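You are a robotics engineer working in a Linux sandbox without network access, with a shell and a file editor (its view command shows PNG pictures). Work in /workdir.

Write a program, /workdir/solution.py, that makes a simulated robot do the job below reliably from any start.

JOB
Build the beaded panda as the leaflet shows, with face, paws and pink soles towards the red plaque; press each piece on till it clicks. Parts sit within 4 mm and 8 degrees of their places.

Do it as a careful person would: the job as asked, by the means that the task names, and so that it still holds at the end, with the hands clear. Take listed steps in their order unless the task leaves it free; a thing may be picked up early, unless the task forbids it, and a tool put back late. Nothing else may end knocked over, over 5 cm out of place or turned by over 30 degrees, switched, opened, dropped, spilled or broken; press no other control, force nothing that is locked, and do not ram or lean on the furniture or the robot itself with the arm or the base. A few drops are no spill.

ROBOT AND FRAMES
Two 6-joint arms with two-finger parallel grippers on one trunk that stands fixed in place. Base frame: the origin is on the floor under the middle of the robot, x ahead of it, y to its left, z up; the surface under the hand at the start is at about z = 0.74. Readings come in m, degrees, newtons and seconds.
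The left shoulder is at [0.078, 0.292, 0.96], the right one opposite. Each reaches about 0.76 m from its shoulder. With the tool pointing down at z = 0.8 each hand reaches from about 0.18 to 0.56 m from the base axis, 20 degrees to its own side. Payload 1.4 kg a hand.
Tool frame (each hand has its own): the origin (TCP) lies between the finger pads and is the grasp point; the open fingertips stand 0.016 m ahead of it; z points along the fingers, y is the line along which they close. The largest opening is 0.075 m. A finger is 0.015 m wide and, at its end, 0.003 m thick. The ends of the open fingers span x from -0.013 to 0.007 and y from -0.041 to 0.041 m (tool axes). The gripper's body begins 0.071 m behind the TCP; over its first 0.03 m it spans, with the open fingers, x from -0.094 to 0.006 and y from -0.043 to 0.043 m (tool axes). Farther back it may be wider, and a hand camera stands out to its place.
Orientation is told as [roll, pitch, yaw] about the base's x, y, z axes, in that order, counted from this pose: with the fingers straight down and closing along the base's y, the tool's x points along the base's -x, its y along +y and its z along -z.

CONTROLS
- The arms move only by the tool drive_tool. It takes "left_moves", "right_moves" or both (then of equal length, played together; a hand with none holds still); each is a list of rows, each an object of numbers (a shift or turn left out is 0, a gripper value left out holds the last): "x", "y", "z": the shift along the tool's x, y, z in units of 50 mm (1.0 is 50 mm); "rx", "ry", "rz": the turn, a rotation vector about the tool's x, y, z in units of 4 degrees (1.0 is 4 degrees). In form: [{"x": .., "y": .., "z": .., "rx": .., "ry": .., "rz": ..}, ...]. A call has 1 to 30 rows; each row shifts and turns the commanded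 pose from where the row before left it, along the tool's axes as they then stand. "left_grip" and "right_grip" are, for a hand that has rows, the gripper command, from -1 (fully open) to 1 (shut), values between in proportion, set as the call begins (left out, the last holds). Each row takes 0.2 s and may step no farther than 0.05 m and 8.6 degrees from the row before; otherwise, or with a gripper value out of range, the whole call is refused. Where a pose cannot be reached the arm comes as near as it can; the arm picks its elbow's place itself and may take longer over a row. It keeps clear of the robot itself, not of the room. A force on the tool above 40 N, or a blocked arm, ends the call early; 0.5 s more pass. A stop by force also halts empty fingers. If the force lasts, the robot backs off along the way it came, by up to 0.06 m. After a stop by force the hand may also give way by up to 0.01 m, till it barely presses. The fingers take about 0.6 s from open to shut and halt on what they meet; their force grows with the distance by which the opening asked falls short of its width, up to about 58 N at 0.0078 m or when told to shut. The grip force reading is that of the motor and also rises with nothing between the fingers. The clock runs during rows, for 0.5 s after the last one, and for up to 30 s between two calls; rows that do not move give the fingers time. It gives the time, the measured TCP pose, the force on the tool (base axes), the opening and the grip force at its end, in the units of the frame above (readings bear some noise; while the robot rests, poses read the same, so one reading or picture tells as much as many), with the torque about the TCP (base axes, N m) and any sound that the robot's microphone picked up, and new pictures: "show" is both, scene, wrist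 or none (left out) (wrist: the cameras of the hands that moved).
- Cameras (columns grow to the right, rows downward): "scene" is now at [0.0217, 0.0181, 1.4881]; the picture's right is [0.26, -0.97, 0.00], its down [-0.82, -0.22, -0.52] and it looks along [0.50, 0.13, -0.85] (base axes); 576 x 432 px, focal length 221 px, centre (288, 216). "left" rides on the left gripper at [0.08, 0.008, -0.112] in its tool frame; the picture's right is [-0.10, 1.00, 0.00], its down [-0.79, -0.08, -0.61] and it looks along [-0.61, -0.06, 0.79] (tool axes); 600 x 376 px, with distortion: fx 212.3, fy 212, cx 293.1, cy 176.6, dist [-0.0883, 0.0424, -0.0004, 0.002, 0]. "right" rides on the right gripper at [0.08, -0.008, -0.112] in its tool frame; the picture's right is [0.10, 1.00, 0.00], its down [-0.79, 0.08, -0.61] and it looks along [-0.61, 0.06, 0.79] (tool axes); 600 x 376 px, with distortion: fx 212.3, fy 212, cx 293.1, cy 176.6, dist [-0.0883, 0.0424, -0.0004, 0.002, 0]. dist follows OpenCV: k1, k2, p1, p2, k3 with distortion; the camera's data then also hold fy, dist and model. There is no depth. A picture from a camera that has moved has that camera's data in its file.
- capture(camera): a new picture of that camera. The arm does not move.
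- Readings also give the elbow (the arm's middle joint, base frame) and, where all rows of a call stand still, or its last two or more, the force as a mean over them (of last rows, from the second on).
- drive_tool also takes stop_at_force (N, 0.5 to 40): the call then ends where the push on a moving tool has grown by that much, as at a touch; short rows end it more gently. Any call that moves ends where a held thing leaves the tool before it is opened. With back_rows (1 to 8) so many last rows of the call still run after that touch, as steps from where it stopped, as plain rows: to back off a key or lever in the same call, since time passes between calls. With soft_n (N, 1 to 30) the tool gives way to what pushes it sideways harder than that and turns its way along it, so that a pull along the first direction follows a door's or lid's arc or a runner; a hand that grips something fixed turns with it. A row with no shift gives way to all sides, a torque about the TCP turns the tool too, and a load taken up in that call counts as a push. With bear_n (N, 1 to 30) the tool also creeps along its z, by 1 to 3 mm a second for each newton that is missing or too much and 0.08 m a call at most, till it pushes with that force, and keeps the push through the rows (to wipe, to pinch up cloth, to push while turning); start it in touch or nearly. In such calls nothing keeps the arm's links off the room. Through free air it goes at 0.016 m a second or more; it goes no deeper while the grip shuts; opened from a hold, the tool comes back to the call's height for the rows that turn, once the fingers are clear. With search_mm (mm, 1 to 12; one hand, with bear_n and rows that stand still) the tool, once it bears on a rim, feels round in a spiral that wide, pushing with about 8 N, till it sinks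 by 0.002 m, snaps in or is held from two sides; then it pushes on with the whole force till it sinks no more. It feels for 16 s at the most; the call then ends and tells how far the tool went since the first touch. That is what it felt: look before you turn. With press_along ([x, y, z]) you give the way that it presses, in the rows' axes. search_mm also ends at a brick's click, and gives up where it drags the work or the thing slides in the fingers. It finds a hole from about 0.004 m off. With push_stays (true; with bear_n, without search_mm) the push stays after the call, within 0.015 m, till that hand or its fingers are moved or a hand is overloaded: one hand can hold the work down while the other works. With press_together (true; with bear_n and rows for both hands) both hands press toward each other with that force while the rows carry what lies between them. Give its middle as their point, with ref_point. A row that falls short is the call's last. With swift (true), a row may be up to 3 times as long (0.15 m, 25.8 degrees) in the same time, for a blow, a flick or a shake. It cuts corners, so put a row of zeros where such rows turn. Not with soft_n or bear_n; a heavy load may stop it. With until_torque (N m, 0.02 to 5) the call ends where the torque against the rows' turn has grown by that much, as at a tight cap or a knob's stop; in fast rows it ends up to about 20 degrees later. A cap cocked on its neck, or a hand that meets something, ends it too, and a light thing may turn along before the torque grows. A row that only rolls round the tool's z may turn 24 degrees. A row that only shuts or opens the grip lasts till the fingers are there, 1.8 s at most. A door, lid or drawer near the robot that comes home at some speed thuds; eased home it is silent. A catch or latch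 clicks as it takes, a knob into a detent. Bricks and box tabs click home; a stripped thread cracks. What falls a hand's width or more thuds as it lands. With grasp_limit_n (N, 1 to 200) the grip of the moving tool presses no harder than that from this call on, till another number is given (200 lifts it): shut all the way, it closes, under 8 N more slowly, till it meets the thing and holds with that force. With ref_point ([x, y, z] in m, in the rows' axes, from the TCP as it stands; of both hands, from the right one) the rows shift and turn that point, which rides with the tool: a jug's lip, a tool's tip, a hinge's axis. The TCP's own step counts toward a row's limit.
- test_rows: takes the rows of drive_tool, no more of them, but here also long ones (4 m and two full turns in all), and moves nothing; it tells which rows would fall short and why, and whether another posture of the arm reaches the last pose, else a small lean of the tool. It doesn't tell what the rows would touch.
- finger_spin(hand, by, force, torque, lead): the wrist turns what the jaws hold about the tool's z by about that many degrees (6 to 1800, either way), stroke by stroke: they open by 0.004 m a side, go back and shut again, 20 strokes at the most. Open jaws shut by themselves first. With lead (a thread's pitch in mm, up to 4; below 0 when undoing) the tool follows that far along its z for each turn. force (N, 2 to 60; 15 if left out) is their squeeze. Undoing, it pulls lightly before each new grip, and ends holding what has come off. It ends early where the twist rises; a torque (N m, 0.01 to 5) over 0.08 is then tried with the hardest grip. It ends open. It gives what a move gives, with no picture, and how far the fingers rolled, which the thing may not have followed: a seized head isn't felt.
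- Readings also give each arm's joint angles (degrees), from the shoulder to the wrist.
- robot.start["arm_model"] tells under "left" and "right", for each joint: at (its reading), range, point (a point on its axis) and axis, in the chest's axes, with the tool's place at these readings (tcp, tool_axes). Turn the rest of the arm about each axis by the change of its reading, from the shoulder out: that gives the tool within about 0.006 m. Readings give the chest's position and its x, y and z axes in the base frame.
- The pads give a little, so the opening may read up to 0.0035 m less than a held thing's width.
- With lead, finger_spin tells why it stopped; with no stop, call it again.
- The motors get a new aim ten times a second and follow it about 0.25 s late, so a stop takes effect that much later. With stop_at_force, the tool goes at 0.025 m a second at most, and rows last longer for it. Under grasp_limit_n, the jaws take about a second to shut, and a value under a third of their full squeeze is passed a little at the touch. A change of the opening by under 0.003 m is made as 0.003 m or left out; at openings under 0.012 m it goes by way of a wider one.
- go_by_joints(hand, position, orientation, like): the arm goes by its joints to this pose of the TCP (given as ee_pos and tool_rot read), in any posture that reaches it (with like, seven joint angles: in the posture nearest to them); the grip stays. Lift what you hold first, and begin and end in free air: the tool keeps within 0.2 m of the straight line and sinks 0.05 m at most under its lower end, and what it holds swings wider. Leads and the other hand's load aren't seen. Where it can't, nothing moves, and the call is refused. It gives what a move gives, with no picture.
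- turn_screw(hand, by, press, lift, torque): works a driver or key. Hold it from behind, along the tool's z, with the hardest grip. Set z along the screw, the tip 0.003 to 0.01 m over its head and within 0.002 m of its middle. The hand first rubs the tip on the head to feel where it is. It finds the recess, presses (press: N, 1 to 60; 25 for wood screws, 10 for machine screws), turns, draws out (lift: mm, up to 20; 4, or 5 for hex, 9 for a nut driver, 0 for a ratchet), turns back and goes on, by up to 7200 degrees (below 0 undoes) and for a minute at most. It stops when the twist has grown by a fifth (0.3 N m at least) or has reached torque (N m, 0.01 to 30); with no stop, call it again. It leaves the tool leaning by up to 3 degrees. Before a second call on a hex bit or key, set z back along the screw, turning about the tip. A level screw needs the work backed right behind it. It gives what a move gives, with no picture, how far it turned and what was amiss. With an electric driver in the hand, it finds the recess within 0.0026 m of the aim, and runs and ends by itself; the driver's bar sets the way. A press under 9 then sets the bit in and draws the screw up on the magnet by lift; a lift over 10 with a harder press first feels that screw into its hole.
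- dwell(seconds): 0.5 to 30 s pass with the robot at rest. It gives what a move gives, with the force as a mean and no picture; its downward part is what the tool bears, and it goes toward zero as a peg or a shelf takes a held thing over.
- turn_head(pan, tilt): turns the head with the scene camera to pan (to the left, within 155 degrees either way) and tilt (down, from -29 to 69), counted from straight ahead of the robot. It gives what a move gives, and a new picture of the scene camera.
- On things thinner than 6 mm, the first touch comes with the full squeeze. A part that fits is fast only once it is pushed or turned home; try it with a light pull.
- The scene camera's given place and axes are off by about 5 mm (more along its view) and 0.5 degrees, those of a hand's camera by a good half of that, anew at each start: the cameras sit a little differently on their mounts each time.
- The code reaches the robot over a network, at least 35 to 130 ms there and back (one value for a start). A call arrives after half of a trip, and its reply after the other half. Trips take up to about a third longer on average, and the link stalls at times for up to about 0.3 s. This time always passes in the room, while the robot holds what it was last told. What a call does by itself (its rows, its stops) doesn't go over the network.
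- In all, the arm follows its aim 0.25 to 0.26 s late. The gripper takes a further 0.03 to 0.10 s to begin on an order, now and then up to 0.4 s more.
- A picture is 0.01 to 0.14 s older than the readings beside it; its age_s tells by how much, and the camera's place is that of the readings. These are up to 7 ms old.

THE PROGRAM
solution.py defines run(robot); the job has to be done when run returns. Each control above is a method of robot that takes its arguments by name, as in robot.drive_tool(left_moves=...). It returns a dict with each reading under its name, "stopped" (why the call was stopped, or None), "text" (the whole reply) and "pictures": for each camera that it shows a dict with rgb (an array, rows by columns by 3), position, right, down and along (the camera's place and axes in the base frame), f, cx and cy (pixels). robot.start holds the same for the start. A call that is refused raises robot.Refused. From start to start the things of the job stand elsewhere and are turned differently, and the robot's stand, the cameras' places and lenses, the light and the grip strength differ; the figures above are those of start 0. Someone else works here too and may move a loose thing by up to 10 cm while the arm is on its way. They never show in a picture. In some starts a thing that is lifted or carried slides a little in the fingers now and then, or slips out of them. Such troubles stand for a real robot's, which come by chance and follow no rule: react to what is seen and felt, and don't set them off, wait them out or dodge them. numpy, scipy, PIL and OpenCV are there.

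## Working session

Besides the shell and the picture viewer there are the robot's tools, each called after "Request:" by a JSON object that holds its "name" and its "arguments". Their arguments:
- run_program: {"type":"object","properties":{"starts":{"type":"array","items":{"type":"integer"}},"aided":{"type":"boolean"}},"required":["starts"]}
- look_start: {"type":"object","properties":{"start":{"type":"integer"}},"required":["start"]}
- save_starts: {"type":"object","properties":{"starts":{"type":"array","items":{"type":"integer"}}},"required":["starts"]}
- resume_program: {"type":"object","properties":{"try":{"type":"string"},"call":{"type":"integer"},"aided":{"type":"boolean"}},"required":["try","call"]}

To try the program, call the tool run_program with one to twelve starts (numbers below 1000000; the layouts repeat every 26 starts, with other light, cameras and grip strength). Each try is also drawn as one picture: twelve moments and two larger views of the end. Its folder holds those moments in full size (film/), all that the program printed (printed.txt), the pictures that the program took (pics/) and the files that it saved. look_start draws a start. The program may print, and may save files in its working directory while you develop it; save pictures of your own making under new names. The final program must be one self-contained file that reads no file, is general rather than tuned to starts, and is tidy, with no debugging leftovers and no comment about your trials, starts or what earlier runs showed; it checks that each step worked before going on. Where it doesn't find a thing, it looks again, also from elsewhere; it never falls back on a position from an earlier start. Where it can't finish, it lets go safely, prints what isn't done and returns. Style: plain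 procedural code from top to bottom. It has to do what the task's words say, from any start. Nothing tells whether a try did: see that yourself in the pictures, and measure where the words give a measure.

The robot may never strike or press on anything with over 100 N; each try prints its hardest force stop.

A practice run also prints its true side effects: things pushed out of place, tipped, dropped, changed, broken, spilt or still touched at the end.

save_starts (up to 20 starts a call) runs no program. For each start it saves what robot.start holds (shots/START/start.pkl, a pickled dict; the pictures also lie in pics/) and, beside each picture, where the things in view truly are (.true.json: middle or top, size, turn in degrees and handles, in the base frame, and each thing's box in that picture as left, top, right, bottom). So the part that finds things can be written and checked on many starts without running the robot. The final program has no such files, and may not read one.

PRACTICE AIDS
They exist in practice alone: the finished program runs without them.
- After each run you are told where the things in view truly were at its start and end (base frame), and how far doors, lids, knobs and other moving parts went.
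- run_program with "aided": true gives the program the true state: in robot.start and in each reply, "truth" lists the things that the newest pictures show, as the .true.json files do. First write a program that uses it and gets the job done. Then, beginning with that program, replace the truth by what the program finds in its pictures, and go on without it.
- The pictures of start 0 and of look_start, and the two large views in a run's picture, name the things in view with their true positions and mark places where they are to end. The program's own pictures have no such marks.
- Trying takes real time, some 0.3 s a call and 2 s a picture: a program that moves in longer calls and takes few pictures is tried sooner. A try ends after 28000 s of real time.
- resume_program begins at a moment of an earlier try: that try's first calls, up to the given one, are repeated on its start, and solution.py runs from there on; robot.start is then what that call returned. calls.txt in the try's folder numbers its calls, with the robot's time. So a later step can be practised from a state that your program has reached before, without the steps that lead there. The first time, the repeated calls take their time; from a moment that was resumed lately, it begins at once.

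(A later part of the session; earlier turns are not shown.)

```bash
cd /workdir; cat src/10_geometry.py src/20_shapes.py src/30_vision.py
```

```text
from itertools import islice

import cv2
import numpy as np
from scipy import ndimage
from scipy.spatial import ConvexHull
from scipy.spatial.transform import Rotation

MM = 0.001
DEG = np.pi / 180
TABLE = 0.74
PLINTH_TOP = 22 * MM
X, Y, Z = np.eye(3)
RANDOM = np.random.default_rng(0)


# ---------------------------------------------------------------- frames

def frame(shift=(0, 0, 0), turn=(0, 0, 0)):
    """4 x 4 frames from shifts and rotation vectors."""
    shift, turn = np.broadcast_arrays(np.asarray(shift, float), np.asarray(turn, float))
    T = np.zeros(shift.shape[:-1] + (4, 4))
    T[..., :3, :3] = Rotation.from_rotvec(turn.reshape(-1, 3).copy()).as_matrix().reshape(shift.shape + (3,))
    T[..., :3, 3] = shift
    T[..., 3, 3] = 1
    return T


def nudge(step):
    return frame(step[:3], step[3:])


def between(A, B):
    """The shift and turn, in A's axes, that lead from frame A to frame B."""
    T = np.linalg.inv(A) @ B
    return np.r_[T[:3, 3], Rotation.from_matrix(T[:3, :3]).as_rotvec()]


def carry(T, points):
    return points @ np.swapaxes(T[..., :3, :3], -1, -2) + (T[..., None, :3, 3] if T.ndim > 2 else T[:3, 3])


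def adjoint(T):
    R = T[:3, :3]
    return np.block([[R, np.cross(T[:3, 3], R.T).T], [np.zeros((3, 3)), R]])


def standing(x, y, yaw=0.0):
    """The frame of a thing that stands upright on the table."""
    x, y, yaw = np.broadcast_arrays(x, y, yaw)
    return frame(np.stack([x, y, np.full(x.shape, TABLE)], -1), yaw[..., None] * Z)


def yaw_of(T):
    return np.arctan2(T[..., 1, 0], T[..., 0, 0])


def upright(T):
    """The nearest frame that stands upright on the table or on the plinth."""
    return frame(PLINTH_TOP * (T[2, 3] > TABLE + 0.6 * PLINTH_TOP) * Z) @ standing(T[0, 3], T[1, 3], yaw_of(T))


def wrap(angle):
    return (angle + np.pi) % (2 * np.pi) - np.pi


def combos(*ranges):
    return np.stack(np.meshgrid(*ranges, indexing="ij"), -1).reshape(-1, len(ranges))


def unit(v):
    return v / np.maximum(np.linalg.norm(v, axis=-1, keepdims=True), 1e-12)


# ---------------------------------------------------------------- the arms

HANDS = ("left", "right")
SHOULDER = {"left": np.array([0.06, 0.3, 0.96]), "right": np.array([0.06, -0.3, 0.96])}
LINKS = [((0, 0, 0), Z), ((0.02, 0, 0), Y), ((0, 0, 0.264), Y), ((0.245, 0, 0.06), Y), ((0, 0, -0.074), X), ((0, 0, 0), Z)]
FLANGE = frame((-0.044, 0, -0.1663), np.pi * Y)
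LOWEST = np.array([-140, -88, -66, -178, -88, -118]) * DEG
HIGHEST = np.array([140, 118, 85, -2, 88, 118]) * DEG
STIFFNESS = np.array([80, 80, 80, 10, 10, 10.0])


def forward(hand, joints):
    """The tool's frames at these joint angles, and each joint's screw axis."""
    T, screws = frame(SHOULDER[hand]), []
    for (offset, axis), angle in zip(LINKS, np.moveaxis(joints, -1, 0)):
        T = T @ frame(offset, np.multiply.outer(angle, axis))
        way = T[..., :3, :3] @ axis
        screws.append(np.concatenate([np.cross(T[..., :3, 3], way), way], -1))
    return T @ FLANGE, np.stack(screws, -1)


def backward(hand, T):
    """Joint angles for tool frames; not a number where they are out of reach."""
    W = T @ np.linalg.inv(FLANGE)
    x, y, z = np.moveaxis(W[..., :3, 3] - SHOULDER[hand], -1, 0)
    swing = np.arctan2(y, x)
    A = frame(turn=-swing[..., None] * Z) @ W
    pitch = np.arctan2(A[..., 0, 2], A[..., 2, 2])
    out, up = np.hypot(x, y) - 0.02 + 0.074 * np.sin(pitch), z + 0.074 * np.cos(pitch)
    upper, fore, span = 0.264, np.hypot(0.245, 0.06), np.hypot(out, up)
    with np.errstate(invalid="ignore"):
        lift = np.arctan2(out, up) - np.arccos((upper ** 2 + span ** 2 - fore ** 2) / (2 * upper * span))
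        elbow = np.arcsin((upper ** 2 + fore ** 2 - span ** 2) / (2 * upper * fore)) + np.arctan2(0.06, 0.245)
    return np.stack([swing, lift, elbow, pitch - lift - elbow, np.arcsin(np.clip(-A[..., 1, 2], -1, 1)),
                     np.arctan2(A[..., 1, 0], A[..., 1, 1])], -1)


# ---------------------------------------------------------------- shapes
# A shape is a list of convex pieces, each (corner points, colour). Sizes are written in mm.
# A part's frame lies in the mouth of its hole, z up, with its front towards -y.

def ball(centre, radii, colour, floor=0, ceiling=1000, turn=(0, 0, 0), count=260):
    k = np.arange(count) + 0.5
    z = 1 - 2 * k / count
    rim = np.sqrt(1 - z * z)
    points = carry(frame(centre, np.array(turn) * DEG), np.c_[rim * np.cos(2.4 * k), rim * np.sin(2.4 * k), z] * radii)
    points[:, 2] = points[:, 2].clip(floor, ceiling)
    return points * MM, colour


def drum(x, y, radius, bottom, top, colour):
    angle, z = combos(np.arange(24) * 15 * DEG, [bottom, top]).T
    return np.c_[x + radius * np.cos(angle), y + radius * np.sin(angle), z] * MM, colour


def block(length, width, height, colour, edge=2):
    corners = combos([edge - length / 2, length / 2 - edge], [edge - width / 2, width / 2 - edge], [edge, height - edge])
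    return np.vstack([ball(corner, edge, colour, count=60)[0] for corner in corners]), colour


def moved(T, shape):
    return [(carry(T, points), colour) for points, colour in shape]


def patch(centre, radii, azimuth, elevation, size):
    """Points of a round patch on an ellipsoid, and their normals; the angles are counted from the front."""
    ways = unit(ball((0, 0, 0), 1, "", -1, count=1500)[0])
    ways = ways[ways @ carry(frame(turn=azimuth * DEG * Z) @ frame(turn=-elevation * DEG * X), -Y) > np.cos(size * DEG)]
    return (centre + ways * radii) * MM, unit(ways / radii)


def seat(x, radius, bottom, top, colour):
    return [drum(x, 0, radius, bottom, top, colour), drum(x, 0, 2.3, top, top + 8, colour)]


PLINTH = [block(140, 120, 22, "wood"), drum(50, -13, 9.5, 22, 34, "brass")]
LEAF = [ball((0, -19, 4.5), (4.7, 10.3, 2.6), "green", turn=(-8, 0, 0), count=120)]
SHAPES = {
    "plinth": PLINTH,
    "holder": [block(50, 50, 30, "wood", 1)],
    "body": [ball((0, 0, 24.5), (27.4, 27.4, 27.5), "white", 0, 50)] + seat(0, 12, 48, 50, "white"),
    "foot": [ball((0, 0, 9.4), (11.3, 14.2, 12.4), "soled")],
    "tail": [ball((0, 0, 9), (9.55, 9.55, 9.2), "white")],
    "yoke": [ball((0, 0, 7.5), (24.9, 20.6, 11.3), "black", 0, 19)] + seat(0, 11, 17, 19, "black")
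            + [ball((side * 19.1, -20.5, 9.3), (8.7, 17.3, 10.8), "black", turn=(-8, 0, 0)) for side in (1, -1)],
    "head": [ball((0, 0, 20.7), (26.9, 23.7, 21.8), "white"), ball((0, -22.5, 14.5), (6, 4.5, 4), "white", count=60)]
            + seat(17, 7.6, 26, 42, "white") + seat(-17, 7.6, 26, 42, "white"),
    "ear": [ball((0, 0, 7.1), (10.7, 10.7, 10.6), "black")],
    "stalk": [drum(0, 0, 5.3, 0, 116, "green"), drum(0, 0, 2.3, 116, 124, "green")],
    "sprig": [ball((0, 0, 11.4), (8.1, 8.1, 14.7), "green")]
             + [piece for angle in (-30, 90, 210) for piece in moved(frame(turn=angle * DEG * Z), LEAF)],
}
# Patches of another colour tell where a part's front is.
SPOTS = {"foot": ("pink", [patch((0, 0, 9.4), (10.8, 13.7, 11.9), -2, 14, 44)]), "ear": ("pink", []),
         "head": ("dark", [patch((0, 0, 20.7), (26.4, 23.2, 21.3), side * 27.5, 17, 15) for side in (1, -1)]), "body": ("dark", [])}
PLAIN = ("pink", [])


def finger(side, opening, sections):
    """A finger as convex pieces between cross-sections (z, back, front, thickness), in the tool's frame."""
    rings = [np.array([(x, side * (opening / MM / 2 + y), z) for x in (back, front) for y in (0, thick)]) * MM
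             for z, back, front, thick in sections]
    return [(np.vstack(pair), "black") for pair in zip(rings, rings[1:])]


FINGER_LOOK = [(14.2, -5.1, 7.2, 2.3), (-12.7, -25.5, 7.6, 6.9), (-45, -44.7, 9.4, 18.1)]
FINGER_ROOT = [(-41, -44, 10, 19), (-70, -70, 10, 24)]
PALM = [(combos([-90, 11], [-50, 50], [-56, -170]) * MM, "black")]


def fingers(opening, sections=FINGER_LOOK):
    return finger(1, opening, sections) + finger(-1, opening, sections)


def gripper(opening):
    return fingers(opening) + fingers(opening, FINGER_ROOT) + PALM


def cloud(shape, spacing):
    """Points about this far apart all over a shape's surface."""
    found = [np.zeros((0, 3))]
    for piece, _ in shape:
        hull = ConvexHull(piece)
        faces = piece[hull.simplices]
        area = np.linalg.norm(np.cross(faces[:, 1] - faces[:, 0], faces[:, 2] - faces[:, 0]), axis=1)
        chosen = faces[RANDOM.choice(len(faces), int(4 * hull.area / spacing ** 2), p=area / area.sum())]
        found += [piece, np.einsum("nk,nka->na", RANDOM.dirichlet([0.5] * 3, len(chosen)), chosen)]
    points = np.vstack(found)
    return points[np.unique(np.round(points / spacing).astype(int) @ [1, 1000, 1000000], return_index=True)[1]]


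FINGER_SOLID = [(16, -6, 7.5, 2.5), (-12, -26, 8, 7), (-50, -60, 9, 21), (-71, -90, 9, 23)]
FINGER_POINTS = np.vstack([cloud(finger(1, 0, FINGER_SOLID[:2]), 4 * MM), cloud(finger(1, 0, FINGER_SOLID[1:]), 12 * MM)])
HAND_POINTS = cloud([(combos([-94, 8], [-46, 46], [-71, -101]) * MM, "black"),
                     drum(-44, 0, 36, -140, -101, "black"),
                     ball((-44, 0, -180), (58, 58, 62), "black", -1000, count=30),
                     (combos([0, 70], [-14, 14], [-115, -140]) * MM, "black"),
                     (combos([62, 108], [-26, 26], [-98, -142]) * MM, "black")], 16 * MM)


def hand_points(opening):
    one = FINGER_POINTS + opening / 2 * Y
    return np.vstack([one, one * [1, -1, 1], HAND_POINTS])


# ---------------------------------------------------------------- pictures

def camera_of(picture):
    axes = Rotation.from_matrix(np.array([picture["right"], picture["down"], picture["along"]]).T)
    return frame(picture["position"], axes.as_rotvec())


def pixels(picture, points):
    """Where points, given in the camera's axes, lie in the picture."""
    depth = np.maximum(points[..., 2], 1e-4)
    x, y = points[..., 0] / depth, points[..., 1] / depth
    k1, k2, p1, p2, k3 = picture.get("dist", np.zeros(5))
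    r = x * x + y * y
    scale = 1 + r * (k1 + r * (k2 + r * k3))
    return np.stack([picture["cx"] + picture["f"] * (x * scale + 2 * p1 * x * y + p2 * (r + 2 * x * x)),
                     picture["cy"] + picture.get("fy", picture["f"]) * (y * scale + p1 * (r + 2 * y * y) + 2 * p2 * x * y)], -1)


def pixel_motion(picture, T, points):
    """How the pixels of points that ride on a frame change with its shift and turn."""
    return np.stack([pixels(picture, carry(T @ nudge(step), points)) - pixels(picture, carry(T, points)) for step in np.eye(6) * 1e-6], -1) * 1e6


def in_frame(picture, uv, border):
    return np.all((uv > border) & (uv < np.array(picture["rgb"].shape[1::-1]) - 1 - border), -1)


def colours_at(picture, uv):
    uv = uv.clip(-1e4, 1e4).astype(np.float32)
    return cv2.remap(picture["rgb"], uv[..., 0], uv[..., 1], cv2.INTER_CUBIC, borderMode=cv2.BORDER_REPLICATE).astype(float)


def tints(rgb):
    """Red against green, green against blue, and brightness, as logarithms."""
    r, g, b = np.moveaxis(np.log(rgb + 8.0), -1, 0)
    return r - g, g - b, g


def table_tint(rgb):
    rgb = rgb.reshape(-1, 3)
    red, yellow, light = tints(rgb)
    table = (red > -0.05) & (red < 0.4) & (yellow > 0.4) & (yellow < 0.95) & (light > 4)
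    plain = table & (rgb[:, 0] < 245)
    if plain.sum() < 50:
        return (0.19, np.median(yellow[table]), np.median(light[table])) if table.any() else (0.19, 0.62, 5.0)
    slant = np.percentile((red - 0.2 * yellow)[plain], 25)
    plain &= np.abs(red - 0.2 * yellow - slant) < 0.04
    table &= plain | (rgb[:, 0] >= 245)
    middle = np.median(yellow[table])
    return np.median((red - 0.2 * yellow)[plain]) + 0.2 * middle, middle, np.median(light[table])


def against_table(picture, rgb):
    """Tints relative to the table: its hue at any saturation has no red, and a neutral grey no yellow."""
    red, yellow, light = tints(rgb.clip(0))
    table_red, table_yellow, table_light = picture["table"]
    return red - table_red - 0.2 * (yellow - table_yellow), 1 + (yellow - table_yellow) / 0.56, light - table_light


def ramp(value, low, high):
    return np.clip((value - low) / (high - low), 0, 1)


def likeness(picture, rgb, colour):
    """From 0 to 1: how much these pixels look like that material."""
    if colour == "soled":
        return np.maximum(likeness(picture, rgb, "black"), likeness(picture, rgb, "pink"))
    red, yellow, light = against_table(picture, rgb)
    if colour == "black":
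        return ramp(light + 0.8 * yellow.clip(0, 1), -0.35, -0.85) * ramp(red, -0.25, -0.15)
    if colour == "white":
        return ramp(yellow, 0.6, 0.3) * ramp(light, -1.1, -0.7) * ramp(red, 0.16, 0.08)
    if colour == "green":
        return ramp(red, -0.08, -0.3) * ramp(yellow, 0.3, 0.6)
    if colour == "pink":
        return ramp(red, 0.12, 0.3) * ramp(yellow, 0.4, 0.2)
    if colour == "wood":
        return ramp(red, 0.015, 0.085) * ramp(yellow, 0.1, 0.3) * ramp(light, -1.6, -1.2)
    if colour == "brass":
        return ramp(yellow, 0.95, 1.45) * ramp(red, -0.2, -0.1)
    return ramp(np.abs(red), 0.075, 0.035) * ramp(yellow, 0.4, 0.6) * ramp(light, -1.3, -0.9)


def silhouette(points):
    """The rim points of a convex piece given in the camera's axes, in order, and the rim's outward normals."""
    ahead = np.flatnonzero(points[:, 2] > 8 * MM)
    if len(ahead) < 3:
        return None
    flat = points[ahead, :2] / points[ahead, 2:]
    order = cv2.convexHull(flat.astype(np.float32), returnPoints=False)[:, 0]
    side = np.roll(flat[order], -1, 0) - flat[order]
    return points[ahead[order]], flat[order], unit(np.c_[side[:, 1], -side[:, 0]]), np.linalg.norm(side, axis=1)


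def gap_to(shape, points):
    """How far, as an angle, the lines of sight to these points pass from a shape; all in the camera's axes."""
    flat = points[:, :2] / np.maximum(points[:, 2:], 1e-4)
    gap = np.full(len(points), np.inf)
    for piece, _ in shape:
        rim = silhouette(piece)
        if rim:
            gap = np.minimum(gap, (flat @ rim[2].T - np.sum(rim[1] * rim[2], 1)).max(1))
    return gap


def outline(picture, shape, others):
    """Points along the free outline of a shape in the camera's axes, with their outward ways and colours."""
    found = [(np.zeros((0, 3)), np.zeros((0, 3)), np.zeros(0, str))]
    for index, (piece, colour) in enumerate(shape):
        rim = silhouette(piece)
        if not rim:
            continue
        corners, _, normals, lengths = rim
        ends = np.cumsum(lengths)
        along = np.arange(0.5 * 3, ends[-1] * picture["f"], 3 if colour != "wood" else 6)[:600] / picture["f"]
        k = np.searchsorted(ends, along)
        share = ((ends[k] - along) / lengths[k])[:, None]
        points = corners[k] * share + np.roll(corners, -1, 0)[k] * (1 - share)
        rest = shape[:index] + shape[index + 1:]
        free = gap_to([p for p in rest if p[1] != "wood"], points) * picture["f"] > (4 if colour == "wood" else 0.3)
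        free &= gap_to([p for p in others if p[1] != "wood" or colour == "wood"], points) * picture["f"] > 4
        free &= in_frame(picture, pixels(picture, points), 6) & (np.hypot(*points.T[:2]) < 1.5 * points[:, 2])
        found.append((points[free], np.c_[normals[k], np.zeros(len(k))][free], np.full(free.sum(), colour)))
    return [np.concatenate(column) for column in zip(*found)]


def find_edges(picture, points, outward, colours, reach):
    """Searches across an outline for the edges of its materials. Gives the pixels, the normals and which are clear."""
    uv = pixels(picture, points)
    tangent = unit(pixels(picture, points + np.cross(outward, Z) * 1e-5) - uv)
    normal = tangent[:, ::-1] * [1, -1]
    normal *= np.sign(np.sum((pixels(picture, points + outward * 1e-5) - uv) * normal, 1))[:, None]
    steps = np.arange(-2 * round(reach) - 10, 2 * round(reach) + 11) / 2
    rgb = np.mean([colours_at(picture, (uv + k * tangent)[:, None] + normal[:, None] * steps[:, None]) for k in (-1.2, 0, 1.2)], 0)
    like = np.zeros(rgb.shape[:2])
    for colour in set(colours):
        like[colours == colour] = likeness(picture, rgb[colours == colour], colour)
    stair = np.r_[np.ones(8), 0, -np.ones(8)] / 8
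    drop = ndimage.correlate1d(like, stair, axis=1)
    if reach <= 7:
        # In the hand's shadow a material loses its look; close to the outline any marked change of tint will do.
        red, yellow, light = (ndimage.correlate1d(tint, stair, axis=1) for tint in against_table(picture, rgb))
        change = np.linalg.norm([2 * red, np.minimum(yellow, 0), 0.4 * np.minimum(light, 0)], axis=0)
        drop = np.maximum(drop, np.tanh(1.5 * change) * (colours != "wood")[:, None])
    row = np.arange(len(uv))[:, None]
    at = 10 + np.argmax((drop - 0.15 * np.abs(steps) / (reach + 2))[:, 10:-10], 1)[:, None]
    contrast = rgb[row, at + np.arange(3, 7)].mean(1) - rgb[row, at - np.arange(3, 7)].mean(1)
    slope = ndimage.gaussian_filter1d(np.einsum("nsc,nc->ns", rgb, contrast), 1.6, axis=1, order=1)
    peak = at - 3 + np.argmax(slope[row, at + np.arange(-3, 4)], 1)[:, None]
    before, top, after = slope[row, peak + np.arange(-1, 2)].T
    offset = steps[peak[:, 0]] + 0.5 * np.clip(0.5 * (before - after) / np.minimum(before - 2 * top + after, -1e-9), -1, 1)
    return uv + normal * offset[:, None], normal, drop[row, at][:, 0] > 0.4


def colour_map(picture, colour):
    """The likeness of every pixel; "dark" stands for small patches that are darker than what is round them."""
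    if colour not in picture["maps"]:
        rgb = picture["rgb"].astype(np.float32)
        if colour == "dark":
            light = cv2.GaussianBlur(tints(rgb)[2], (0, 0), 1.3)
            like = ramp(cv2.morphologyEx(light, cv2.MORPH_BLACKHAT, disc(12)), 0.5, 1.0)
        else:
            like = likeness(picture, rgb, colour)
        picture["maps"][colour] = np.where(picture["hidden"], 0.3, like).astype(np.float32)
    return picture["maps"][colour]


def disc(radius):
    return (np.hypot(*np.mgrid[-radius:radius + 1, -radius:radius + 1]) < radius + 0.5).astype(np.uint8)


def stencil(size, outlines):
    """A mask that is filled within the convex hull of each set of pixels."""
    mask = np.zeros(size, np.uint8)
    for uv in outlines:
        if len(uv) > 2:
            cv2.fillConvexPoly(mask, cv2.convexHull((uv.clip(-3000, 3000) * 8).astype(np.int32)), 1, cv2.LINE_4, 3)
    return mask


def covered(picture, shape):
    """The pixels that a shape, given in the camera's axes, covers."""
    height, width = picture["rgb"].shape[:2]
    lens = np.array([[picture["f"], 0, picture["cx"]], [0, picture.get("fy", picture["f"]), picture["cy"]], [0, 0, 1]])
    uv = combos(np.arange(0, height, 2) + 0.5, np.arange(0, width, 2) + 0.5)[:, None, ::-1]
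    rays = cv2.undistortPoints(uv.copy(), lens, np.array(picture.get("dist", np.zeros(5))))[:, 0]
    gap = gap_to(shape, np.c_[rays, np.ones(len(rays))]).reshape(-1, (width + 1) // 2)
    return cv2.resize(gap.clip(-1, 1), (width, height)) * picture["f"] < 1.5


def facing(T, points, normals):
    """A patch's points in the camera's axes, and how squarely each faces the camera."""
    seen = carry(T, points)
    return seen, -np.sum(unit(seen) * (normals @ T[:3, :3].T), 1)


def spot_misses(picture, spots, T, others, reach):
    """For each patch in plain view: its middle in the part's frame, and by how many pixels it is seen off that."""
    found = []
    for points, normals in spots[1]:
        seen, square = facing(T, points, normals)
        uv = pixels(picture, seen[square > 0])
        if square.mean() < 0.25 or np.mean(gap_to(others, seen) < 0) > 0.05 or not in_frame(picture, uv, 5).all():
            continue
        expected = stencil(picture["hidden"].shape, [uv])
        weight = colour_map(picture, spots[0]) * cv2.dilate(expected, disc(int(min(reach, 4))))
        if 0.35 < weight.sum() / expected.sum() < 1.6:
            miss = np.subtract(ndimage.center_of_mass(weight), ndimage.center_of_mass(expected))[::-1]
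            found.append((np.average(points, 0, square.clip(0)), miss))
    return found


def match_view(picture, shape, spots, pose, places):
    """From 0 to 1: how well a picture shows a shape with this frame, if it is shifted by each of these places."""
    M = np.linalg.inv(picture["camera"]) @ pose
    centre = carry(pose, np.vstack([piece for piece, _ in shape]).mean(0))
    ahead = carry(np.linalg.inv(picture["camera"]), centre + np.vstack([np.zeros(3), places]))
    if ahead[0, 2] < 0.4 * np.linalg.norm(ahead[0]):
        return np.zeros(len(places))
    shifts = pixels(picture, ahead[1:]) - pixels(picture, ahead[0])
    outlines = [(pixels(picture, piece), colour) for piece, colour in moved(M, shape)]
    every = np.vstack([uv for uv, _ in outlines]).clip(-100, np.add(picture["hidden"].shape[::-1], 100))
    corner = np.floor(every.min(0)) - 14
    size = (np.ceil(every.max(0)) + 15 - corner).astype(int)[::-1]
    kernels, whole, colours = [], np.zeros(size, np.uint8), list(dict.fromkeys(colour for _, colour in shape))
    for colour in colours[::-1]:
        mask = stencil(size, [uv - corner for uv, kind in outlines if kind == colour])
        band = disc(int(np.clip(0.15 * np.sqrt(mask.sum()), 3, 12)))
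        inner, rim, ring = mask > whole, (mask > cv2.erode(mask, band)) > whole, (cv2.dilate(mask, band) > mask) > whole
        share = np.sqrt(inner.sum())
        kernels.append([colour, share * (0.5 * inner / (inner.sum() + 1) + 0.5 * rim / (rim.sum() + 1) - ring / (ring.sum() + 1)), share])
        whole |= mask
    total, score = sum(share for _, _, share in kernels) + 1e-9, 0.0
    if spots is not PLAIN:
        marks = stencil(size, [pixels(picture, seen[square > 0.1]) - corner for seen, square in (facing(M, *spot) for spot in spots[1])])
        weight = (1.0 if spots[0] == "pink" else 2.0) / (whole.sum() + 1)
        kernels.append([spots[0], total * weight * (2.0 * marks - (marks | cv2.erode(whole, disc(2)))), 0])
        score = -weight * marks.sum()
    slack = int(min(np.abs(shifts).max(), 120)) + 4
    scores = 0
    for colour, kernel, _ in kernels:
        window = cv2.warpAffine(colour_map(picture, colour), np.c_[np.eye(2), slack - corner], tuple(size[::-1] + 2 * slack), borderValue=0.3)
        scores += cv2.matchTemplate(window, kernel.astype(np.float32), cv2.TM_CCORR) / total
    return score + ndimage.map_coordinates(cv2.dilate(scores, disc(picture["slack"])), (shifts + slack).T[::-1], order=1)


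def match(pictures, shape, spots, pose, reach, turns):
    """The upright frame, within this reach and at one of these turns from a guess, that best fits the pictures."""
    steps = np.linspace(-reach, reach, 41)
    places = combos(steps, steps, [0])
    scores = np.array([np.mean([match_view(picture, shape, spots, pose @ frame(turn=turn * Z), places) for picture in pictures], 0)
                       for turn in turns])
    best = np.argmax(scores.max(1))
    return scores.max(), frame(places[scores[best] > scores.max() - 0.01].mean(0)) @ pose @ frame(turn=turns[best] * Z)


def fit_view(picture, shape, guess, spread, others=(), spots=PLAIN):
    """Fits a shape's frame in the camera's axes to its outline, from a guess with this covariance.

    Gives the frame, what the picture tells about a further step from it (rows @ step = values),
    the number of outline points in view and the share of them that lie on an edge.
    """
    T, trust, reach = guess, np.linalg.inv(spread), None
    view = {"frame": guess, "rows": np.zeros((6, 6)), "values": np.zeros(6), "points": 0, "match": 0.0}
    for last in [False] * 5 + [True]:
        points, outward, colours = outline(picture, moved(T, shape), others)
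        if len(points) < 8:
            return view
        local = carry(np.linalg.inv(T), points)
        motion = pixel_motion(picture, T, local)
        if reach is None:
            reach = np.clip(2.5 * np.sqrt(np.einsum("nai,ij,naj->n", motion, spread, motion).mean()), 3, 40)
        edges, normal, clear = find_edges(picture, points, outward, colours, reach)
        rows = np.c_[np.einsum("na,nai->ni", normal, motion), np.ones(len(points))]
        misses = np.sum((edges - pixels(picture, points)) * normal, 1)
        # Edges in the shadow along the table are the least exact; neighbouring points err alike.
        base = clear * np.where((colours == "wood") & (local[:, 2] < 4 * MM), 0.04, 1) * np.where(colours == "wood", 0.5, 0.35)
        for middle, miss in spot_misses(picture, spots, T, others, reach):
            rows = np.r_[rows, np.c_[pixel_motion(picture, T, middle), [0, 0]]]
            misses, base = np.r_[misses, miss], np.r_[base, 3, 3]
        prior = np.zeros((7, 7))
        prior[:6, :6], prior[6, 6] = trust, 1 / 0.4 ** 2
        step = np.zeros(7)
        for width in (reach / 2, reach / 4, reach / 5, reach / 5):
            weight = base / (1 + ((misses - rows @ step) / max(width, 1.0)) ** 2) ** 2
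            known, pull = rows.T @ (rows * weight[:, None]), rows.T @ (misses * weight)
            step = np.linalg.solve(known + prior, pull - prior @ np.r_[between(guess, T), 0])
        if not last:
            T, reach = T @ nudge(step[:6]), max(reach / 2, 3)
    bloat = known[:6, 6] / (known[6, 6] + prior[6, 6])
    strength, ways = np.linalg.eigh(known[:6, :6] - np.outer(bloat, known[6, :6]))
    root = np.sqrt(np.maximum(strength, 1e-6))
    return {"frame": T, "rows": root[:, None] * ways.T, "values": ways.T @ (pull[:6] - bloat * pull[6]) / root,
            "points": len(points), "match": np.mean(clear & (np.abs(misses - rows @ step)[:len(points)] < 2))}
```

```bash
cd /workdir; cat src/40_estimate.py src/50_motion.py
```

```text
# ---------------------------------------------------------------- calibration and tracking
# An arm's errors are 15 numbers: six joint offsets, a shift of its base, and the shift and turn of its camera.
# A track joins the views that one hand took of one thing, and estimates the thing's frame and these errors.

ARMS = {}
PLAY = np.array([0.1, 0.05, 0.05, 0.1, 0.1, 0.1]) * DEG


def spread_of(shift, rise, lean, yaw):
    return np.diag(np.square([shift * MM, shift * MM, rise * MM, lean * DEG, lean * DEG, yaw * DEG]))


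def first_errors(hand):
    """What is known of an arm's errors beforehand: its base is set so that the tool is about right over the table."""
    T, screws = forward(hand, backward(hand, frame((0.35, 0.7 * SHOULDER[hand][1], 0.85), np.pi * Y)))
    mix = np.eye(15)
    mix[6:9, :6] = -(adjoint(frame(-T[:3, 3])) @ screws)[:3]
    size = np.r_[np.array([0.7, 0.7, 0.7, 4, 1, 1]) * DEG, np.array([8, 8, 5, 2, 2, 2.5]) * MM, [0.3 * DEG] * 3]
    return {"errors": np.zeros(15), "spread": mix @ np.diag(size ** 2) @ mix.T}


def sag(joints):
    """How far the shoulder and the wrist give under the arm's weight."""
    shoulder, wrist = 0.65 * (np.sin(joints[..., 1]) - 0.7), -0.7 * np.sin(joints[..., 1:4].sum(-1))
    return np.stack([shoulder, wrist], -1) @ np.eye(6)[[1, 3]] * DEG


def true_tool(hand, joints):
    errors = ARMS[hand]["errors"]
    return frame(errors[6:9]) @ forward(hand, joints + errors[:6] + sag(joints))[0]


def joints_for(hand, T):
    """The joint readings at which the tool truly has these frames."""
    errors = ARMS[hand]["errors"]
    joints = backward(hand, frame(-errors[6:9]) @ T) - errors[:6]
    return joints - sag(joints - sag(joints))


def mount(hand):
    return ARMS[hand]["mount"] @ nudge(ARMS[hand]["errors"][9:])


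def new_track(hand, shape, pose, spread, spots=PLAIN):
    arm = ARMS[hand]
    prior = np.zeros((21, 21))
    prior[:15, :15], prior[15:, 15:] = arm["spread"], spread
    return {"hand": hand, "shape": shape, "spots": spots, "views": [], "first": (arm["errors"], pose, np.linalg.inv(prior)),
            "errors": arm["errors"], "pose": pose, "spread": prior}


def expect(track, joints):
    """The tracked thing's frame in the camera's axes, how it changes with the unknowns, and its scatter."""
    errors = track["errors"]
    T, screws = forward(track["hand"], joints + errors[:6] + sag(joints))
    base = frame(errors[6:9])
    camera = base @ T @ ARMS[track["hand"]]["mount"] @ nudge(errors[9:])
    moves = np.c_[adjoint(base) @ screws, np.eye(6)[:, :3], adjoint(camera)]
    change = np.c_[-adjoint(np.linalg.inv(track["pose"])) @ moves, np.eye(6)]
    scatter = (change[:, :6] * PLAY ** 2) @ change[:, :6].T + spread_of(0.15, 0.15, 0.03, 0.03)
    return np.linalg.inv(camera) @ track["pose"], change, scatter


def solve(track):
    """Fits the thing's frame and the arm's errors to all views; a view that disagrees with the rest counts less."""
    first_errors_, first_pose, trust = track["first"]
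    for turn in range(5):
        known = trust.copy()
        pull = -trust @ np.r_[track["errors"] - first_errors_, between(first_pose, track["pose"])]
        for view in track["views"]:
            T, change, scatter = expect(track, view["joints"])
            whiten = np.linalg.inv(np.linalg.cholesky(np.eye(6) + view["rows"] @ scatter @ view["rows"].T))
            rows = whiten @ view["rows"] @ change
            misses = whiten @ (view["values"] - view["rows"] @ between(view["frame"], T))
            view["strain"] = misses @ misses
            weight = 1 / (1 + view["strain"] / 25) if turn > 1 else 1
            known += weight * rows.T @ rows
            pull += weight * rows.T @ misses
        step = np.linalg.solve(known, pull)
        track["errors"], track["pose"] = track["errors"] + step[:15], track["pose"] @ nudge(step[15:])
    track["spread"] = np.linalg.inv(known)


def observe(track, picture, found=None):
    """Fits the tracked thing in a picture, from where the track expects it or from a frame where it was found."""
    T, change, scatter = expect(track, picture["joints"])
    spread = 2 * (change @ track["spread"] @ change.T + scatter)
    if found is not None:
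        T, spread = np.linalg.inv(picture["camera"]) @ found, spread_of(2, 2, 0, 5) + np.diag(np.diag(spread) * [0, 0, 1, 1, 1, 0])
    hiding = moved(np.linalg.inv(mount(track["hand"])), gripper(picture["opening"]) + picture["load"])
    return dict(fit_view(picture, track["shape"], T, spread, hiding, track["spots"]), joints=picture["joints"])


def anchored(track, view):
    """The thing's frame for moves near the pose of this view, which cancels what the arm's model misses there."""
    T, _, scatter = expect(track, view["joints"])
    rows, misses = view["rows"], view["values"] - view["rows"] @ between(view["frame"], T)
    step = scatter @ rows.T @ np.linalg.solve(rows @ scatter @ rows.T + np.eye(6), misses)
    return true_tool(track["hand"], view["joints"]) @ mount(track["hand"]) @ T @ nudge(step)


def learn_mount(hand, pictures):
    """Finds from the fingers in these pictures how the camera sits on the hand."""
    arm = ARMS[hand]
    nominal, turn = np.linalg.inv(arm["mount"]), adjoint(arm["mount"])
    found = []
    for picture in pictures:
        roots = moved(nominal, fingers(picture["opening"], FINGER_ROOT) + PALM)
        view = fit_view(picture, fingers(picture["opening"]), nominal, turn @ arm["spread"][9:, 9:] @ turn.T, roots)
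        if view["match"] > 0.6:
            found.append(between(arm["mount"], np.linalg.inv(view["frame"])))
    if found:
        at_tips = np.linalg.inv(turn)
        arm["errors"] = np.r_[arm["errors"][:9], np.median(found, 0)]
        arm["spread"][9:, 9:] = at_tips @ spread_of(0.4, 0.5, 0.3, 0.3) @ at_tips.T
    return bool(found)


# ---------------------------------------------------------------- moving
# A stance is (x, y, z, heading, tilt): the fingers close along a level line and lean by tilt towards the heading.

WORLD = {}
OPEN = 0.075
CELL = 2 * MM
CORNER = np.array([0.0, -0.7])
GRID = (480, 750)
MARGINS = np.array([1, 2, 4, 7])
SHELF = (0.147, 0.89)
BULGES = np.array([(59, 0, -166, 40), (0, 33, -14, 28), (0, -33, -14, 28), (7, 48, -50, 20), (7, -48, -50, 20), (-65, 0, -114, 78)]) * MM


class Trouble(Exception):
    """A step went wrong and has to be begun again."""


class NoWay(Trouble):
    """The arm can't move as it should."""


def pose_of(stance):
    stance = np.asarray(stance, float)
    return frame(stance[..., :3], stance[..., 3:4] * Z) @ frame(turn=(np.pi - stance[..., 4:5]) * Y)


def stance_of(T):
    heading = np.arctan2(-T[0, 1], T[1, 1])
    return np.r_[T[:3, 3], heading, np.arctan2(T[0, 2] * np.cos(heading) + T[1, 2] * np.sin(heading), -T[2, 2])]


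def raised(T, height):
    return frame(height * Z) @ T


def tool_reading(hand):
    reply = WORLD["reply"]
    turn = Rotation.from_euler("xyz", reply[hand + "_tool_rot"], degrees=True) * Rotation.from_rotvec(np.pi * Y)
    return frame(reply[hand + "_ee_pos"], turn.as_rotvec())


def joints_now(hand):
    return backward(hand, tool_reading(hand))


def tool_now(hand):
    return true_tool(hand, joints_now(hand))


def opening_now(hand):
    return WORLD["reply"][hand + "_grip_width"]


def hear(reply):
    WORLD["reply"] = reply
    WORLD["clicked"] |= "snap" in str(reply.get("heard"))
    return reply


def send(hand, rows, **extra):
    return hear(WORLD["robot"].drive_tool(**{hand + "_moves": rows}, **extra))


def jump(hand, joints):
    """Moves through free air to these joint readings, and so makes the commanded pose known."""
    T = forward(hand, joints)[0]
    angles = Rotation.from_matrix(T[:3, :3] @ np.diag([-1, 1, -1])).as_euler("xyz", degrees=True)
    try:
        hear(WORLD["robot"].go_by_joints(hand=hand, position=T[:3, 3].tolist(), orientation=angles.tolist()))
    except WORLD["robot"].Refused:
        T = tool_reading(hand)
    ARMS[hand].update(command=T, lag=np.zeros(6), goal=None)


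def rows_along(hand, path, step, turn):
    """Rows of at most this step that lead the command through these joint readings, and where they leave it."""
    if not np.isfinite(path).all():
        raise NoWay("a pose is out of reach")
    command, rows = ARMS[hand]["command"], []
    for joints in path:
        start = command
        way = between(start, forward(hand, joints)[0])
        count = int(max(np.linalg.norm(way[:3]) / step, np.linalg.norm(way[3:]) / turn)) + 1
        for k in range(1, count + 1):
            T = start @ nudge(way * k / count)
            row = between(command, T) / np.repeat([50 * MM, 4 * DEG], 3)
            rows.append(dict(zip(("x", "y", "z", "rx", "ry", "rz"), row.tolist())))
            command = T
    return rows, command


def in_reach(hand, path):
    """Asks the robot whether it can follow these joint readings."""
    path = [path[k] for k in np.unique(np.linspace(0, len(path) - 1, 14).round().astype(int))]
    rows = rows_along(hand, path, 1.0, np.pi)[0]
    return "fall short" not in WORLD["robot"].test_rows(**{hand + "_moves": rows})["text"]


def drive(hand, path, step=25 * MM, opening=None):
    """Leads the command through these joint readings."""
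    rows, ARMS[hand]["command"] = rows_along(hand, path, step, min(2.5 * DEG + step * 3, 8 * DEG))
    rows += [{}] * (4 if opening is not None else 0)
    extra = {} if opening is None else {hand + "_grip": float(np.clip(1 - 2 * opening / OPEN, -1, 1))}
    for first in range(0, len(rows), 30):
        reply = send(hand, rows[first:first + 30], **extra)
        if reply["stopped"] or "out of reach" in reply["text"]:
            jump(hand, joints_now(hand))
            raise Trouble(reply["stopped"]) if reply["stopped"] else NoWay("a move fell short")


def ease(hand, T):
    """A short move to a true tool frame. What the soft joints lagged behind the last one is made up for."""
    arm = ARMS[hand]
    if arm["goal"] is not None:
        arm["lag"] = np.clip(arm["lag"] + 0.8 * (arm["goal"] - joints_now(hand)), -4 * DEG, 4 * DEG)
    arm["goal"] = joints_for(hand, T)
    drive(hand, [arm["goal"] + arm["lag"]], step=6 * MM)


def load_of(hand):
    """The shape of what the hand holds, in the tool's frame."""
    held = ARMS[hand]["held"]
    return moved(mount(hand) @ held["frame"], SHAPES[held["name"]]) if held else []


def bulk_of(hand, opening):
    """Points all over the hand and its load, in the tool's frame."""
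    return np.vstack([hand_points(opening), hand_points(opening_now(hand)), cloud(load_of(hand), 5 * MM)])


def snapshot(hand):
    """A picture of the hand's camera, taken once the arm has come to rest."""
    for _ in range(4):
        before = tool_reading(hand)
        picture = send(hand, [{}], show="wrist")["pictures"][hand]
        if np.linalg.norm(between(before, tool_reading(hand)) * np.repeat([1, 0.15], 3)) < 0.6 * MM:
            break
    hiding = moved(np.linalg.inv(mount(hand)), gripper(opening_now(hand)))
    return dict(picture, table=table_tint(picture["rgb"][:260:3, ::3]), joints=joints_now(hand), camera=tool_now(hand) @ mount(hand),
                opening=opening_now(hand), load=load_of(hand), hidden=covered(picture, hiding), maps={}, slack=1)


def cells(points):
    index = ((points[..., :2] - CORNER) / CELL).astype(int)
    return index[..., 0].clip(0, GRID[0] - 1), index[..., 1].clip(0, GRID[1] - 1)


def relief(points, ground=TABLE):
    """Height maps of these points, widened by each of the margins."""
    heights = np.zeros(GRID, np.float32) + np.float32(ground)
    heights[:int(SHELF[0] / CELL) + 1] = SHELF[1]
    np.maximum.at(heights, cells(points), points[:, 2].astype(np.float32))
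    heights = cv2.morphologyEx(heights, cv2.MORPH_CLOSE, disc(1))
    return np.array([cv2.dilate(heights, disc(margin)) for margin in MARGINS])


def clearance(T, points, maps):
    """For each frame, how many of the margins these points keep from everything below and beside them."""
    placed = carry(T.astype(np.float32), points.astype(np.float32))
    rows, columns = cells(placed)
    return sum(np.all(placed[..., 2] > heights[rows, columns], -1).astype(int) for heights in maps)


def joint_room(hand, T):
    """How far the joints may turn, at these true tool frames, till they reach a limit or the hand meets the trunk."""
    joints = joints_for(hand, T)
    room = np.nan_to_num(np.minimum(joints - LOWEST, HIGHEST - joints).min(-1), nan=-1)
    x, y, z = np.moveaxis(carry(forward(hand, np.nan_to_num(joints))[0], BULGES[:, :3]), -1, 0)
    shelf = np.hypot((x - SHELF[0]).clip(0), (z - SHELF[1]).clip(0))
    post = np.hypot((np.hypot(x - SHOULDER[hand][0], y - SHOULDER[hand][1]) - 0.05).clip(0), (z - 1.02).clip(0))
    return np.minimum(room, (np.minimum(shelf, post) - BULGES[:, 3]).min(-1) / 0.15)


def routes(hand, start, goal, points, maps):
    """Clear ways between two stances, the best first, each a list of tool frames; they run in arcs about the shoulder."""
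    centre = SHOULDER[hand][:2]
    ends = np.array([start, goal])
    bearing = np.arctan2(*(ends[:, :2] - centre).T[::-1])
    ends = np.c_[np.hypot(*(ends[:, :2] - centre).T), bearing, ends[:, 2], wrap(ends[:, 3] - bearing), ends[:, 4]]
    plans = [ends]
    for height, pull, bow in combos([0, 20, 45, 70, 100, 140, 180], [0, 40, 90, 160], [0, -90, 90]) * MM:
        turns = ends.copy()
        turns[:, 2] = np.maximum(ends[:, 2], ends[:, 2].min() + height)
        turns[:, 0] = np.minimum(ends[:, 0], ends[:, 0].max() - pull)
        middle = [turns.mean(0) + [bow, 0, 0, 0, 0]] if bow else []
        plans.append(np.array([ends[0], turns[0], *middle, turns[1], ends[1]]))
    scale = np.array([1, 0.45, 1.5, 0.1, 0.15])
    plans.sort(key=lambda plan: np.linalg.norm(np.diff(plan, axis=0) * scale, axis=1).sum())
    tight = []
    for plan in plans:
        legs = [np.linspace(a, b, int(np.linalg.norm((b - a) * scale) / (12 * MM)) + 2)[1:]
                for a, b in zip(plan, plan[1:]) if np.any(a != b) or len(plan) == 2] or [plan[-1:]]
        legs = [pose_of(np.c_[centre + leg[:, :1] * np.c_[np.cos(leg[:, 1]), np.sin(leg[:, 1])], leg[:, 2], leg[:, 3] + leg[:, 1], leg[:, 4]])
                for leg in legs]
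        poses = np.concatenate(legs)
        # The hand may be nearer to things at the two ends than on the way.
        from_end = np.minimum(np.arange(len(poses)), np.arange(len(poses))[::-1])
        if np.any(joint_room(hand, poses) < np.where(from_end < 2, -0.5, 1) * DEG):
            continue
        kept = clearance(raised(poses, -np.minimum(from_end, 3)[:, None] * 4 * MM), points, maps)
        score = (kept + np.maximum(2 - from_end, 0) * (kept > 0)).min()
        way = np.concatenate([np.concatenate([leg[:-1][::-2][::-1], leg[-1:], leg[-1:]]) for leg in legs])[:-1]
        if score >= len(MARGINS):
            yield way
        elif score >= 2:
            tight.append((-score, len(tight), way))
    yield from (way for _, _, way in sorted(tight))


def travel(hand, T, opening=None):
    """Rises till the hand is clear, and moves by a clear way to a true tool frame."""
    points, maps = bulk_of(hand, opening or opening_now(hand)), WORLD["airways"]
    escape = raised(tool_now(hand), np.arange(16)[:, None] * 10 * MM)
    escape = escape[:1 + np.argmax((clearance(escape, points, maps) >= 2) & (joint_room(hand, escape) > 0))]
    for way in islice(routes(hand, stance_of(escape[-1]), stance_of(T), points, maps), 8):
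        path = list(joints_for(hand, np.concatenate([escape[1:], way[:-1], T[None]])))
        if in_reach(hand, path):
            break
    else:
        raise NoWay("no clear way for the " + hand + " hand")
    ARMS[hand].update(lag=np.zeros(6), goal=path[-1])
    drive(hand, path, 16 * MM if ARMS[hand]["held"] else 35 * MM, opening)
    if np.linalg.norm(between(tool_now(hand), T)[:3]) > 40 * MM:
        jump(hand, joints_now(hand))
        raise Trouble("the " + hand + " hand did not get where it was sent")


def parked(hand):
    side = np.sign(SHOULDER[hand][1])
    return pose_of([0.23, 0.47 * side, 1.0, 45 * DEG * side, 12 * DEG])


def park(hand):
    """Takes a hand out of the scene camera's way; where the maps show no way, it folds up first and then swings aside."""
    if np.linalg.norm(between(tool_now(hand), parked(hand))[:3]) < 30 * MM:
        return
    try:
        travel(hand, parked(hand), None if ARMS[hand]["held"] else OPEN)
    except NoWay:
        start, goal = joints_now(hand), joints_for(hand, parked(hand))
        high = np.where([1, 0, 0, 0, 1, 1], start, joints_for(hand, raised(parked(hand), 0.1)))
        drive(hand, list(np.linspace(start, high, 6)) + list(np.linspace(high, goal, 6)), 15 * MM)
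```

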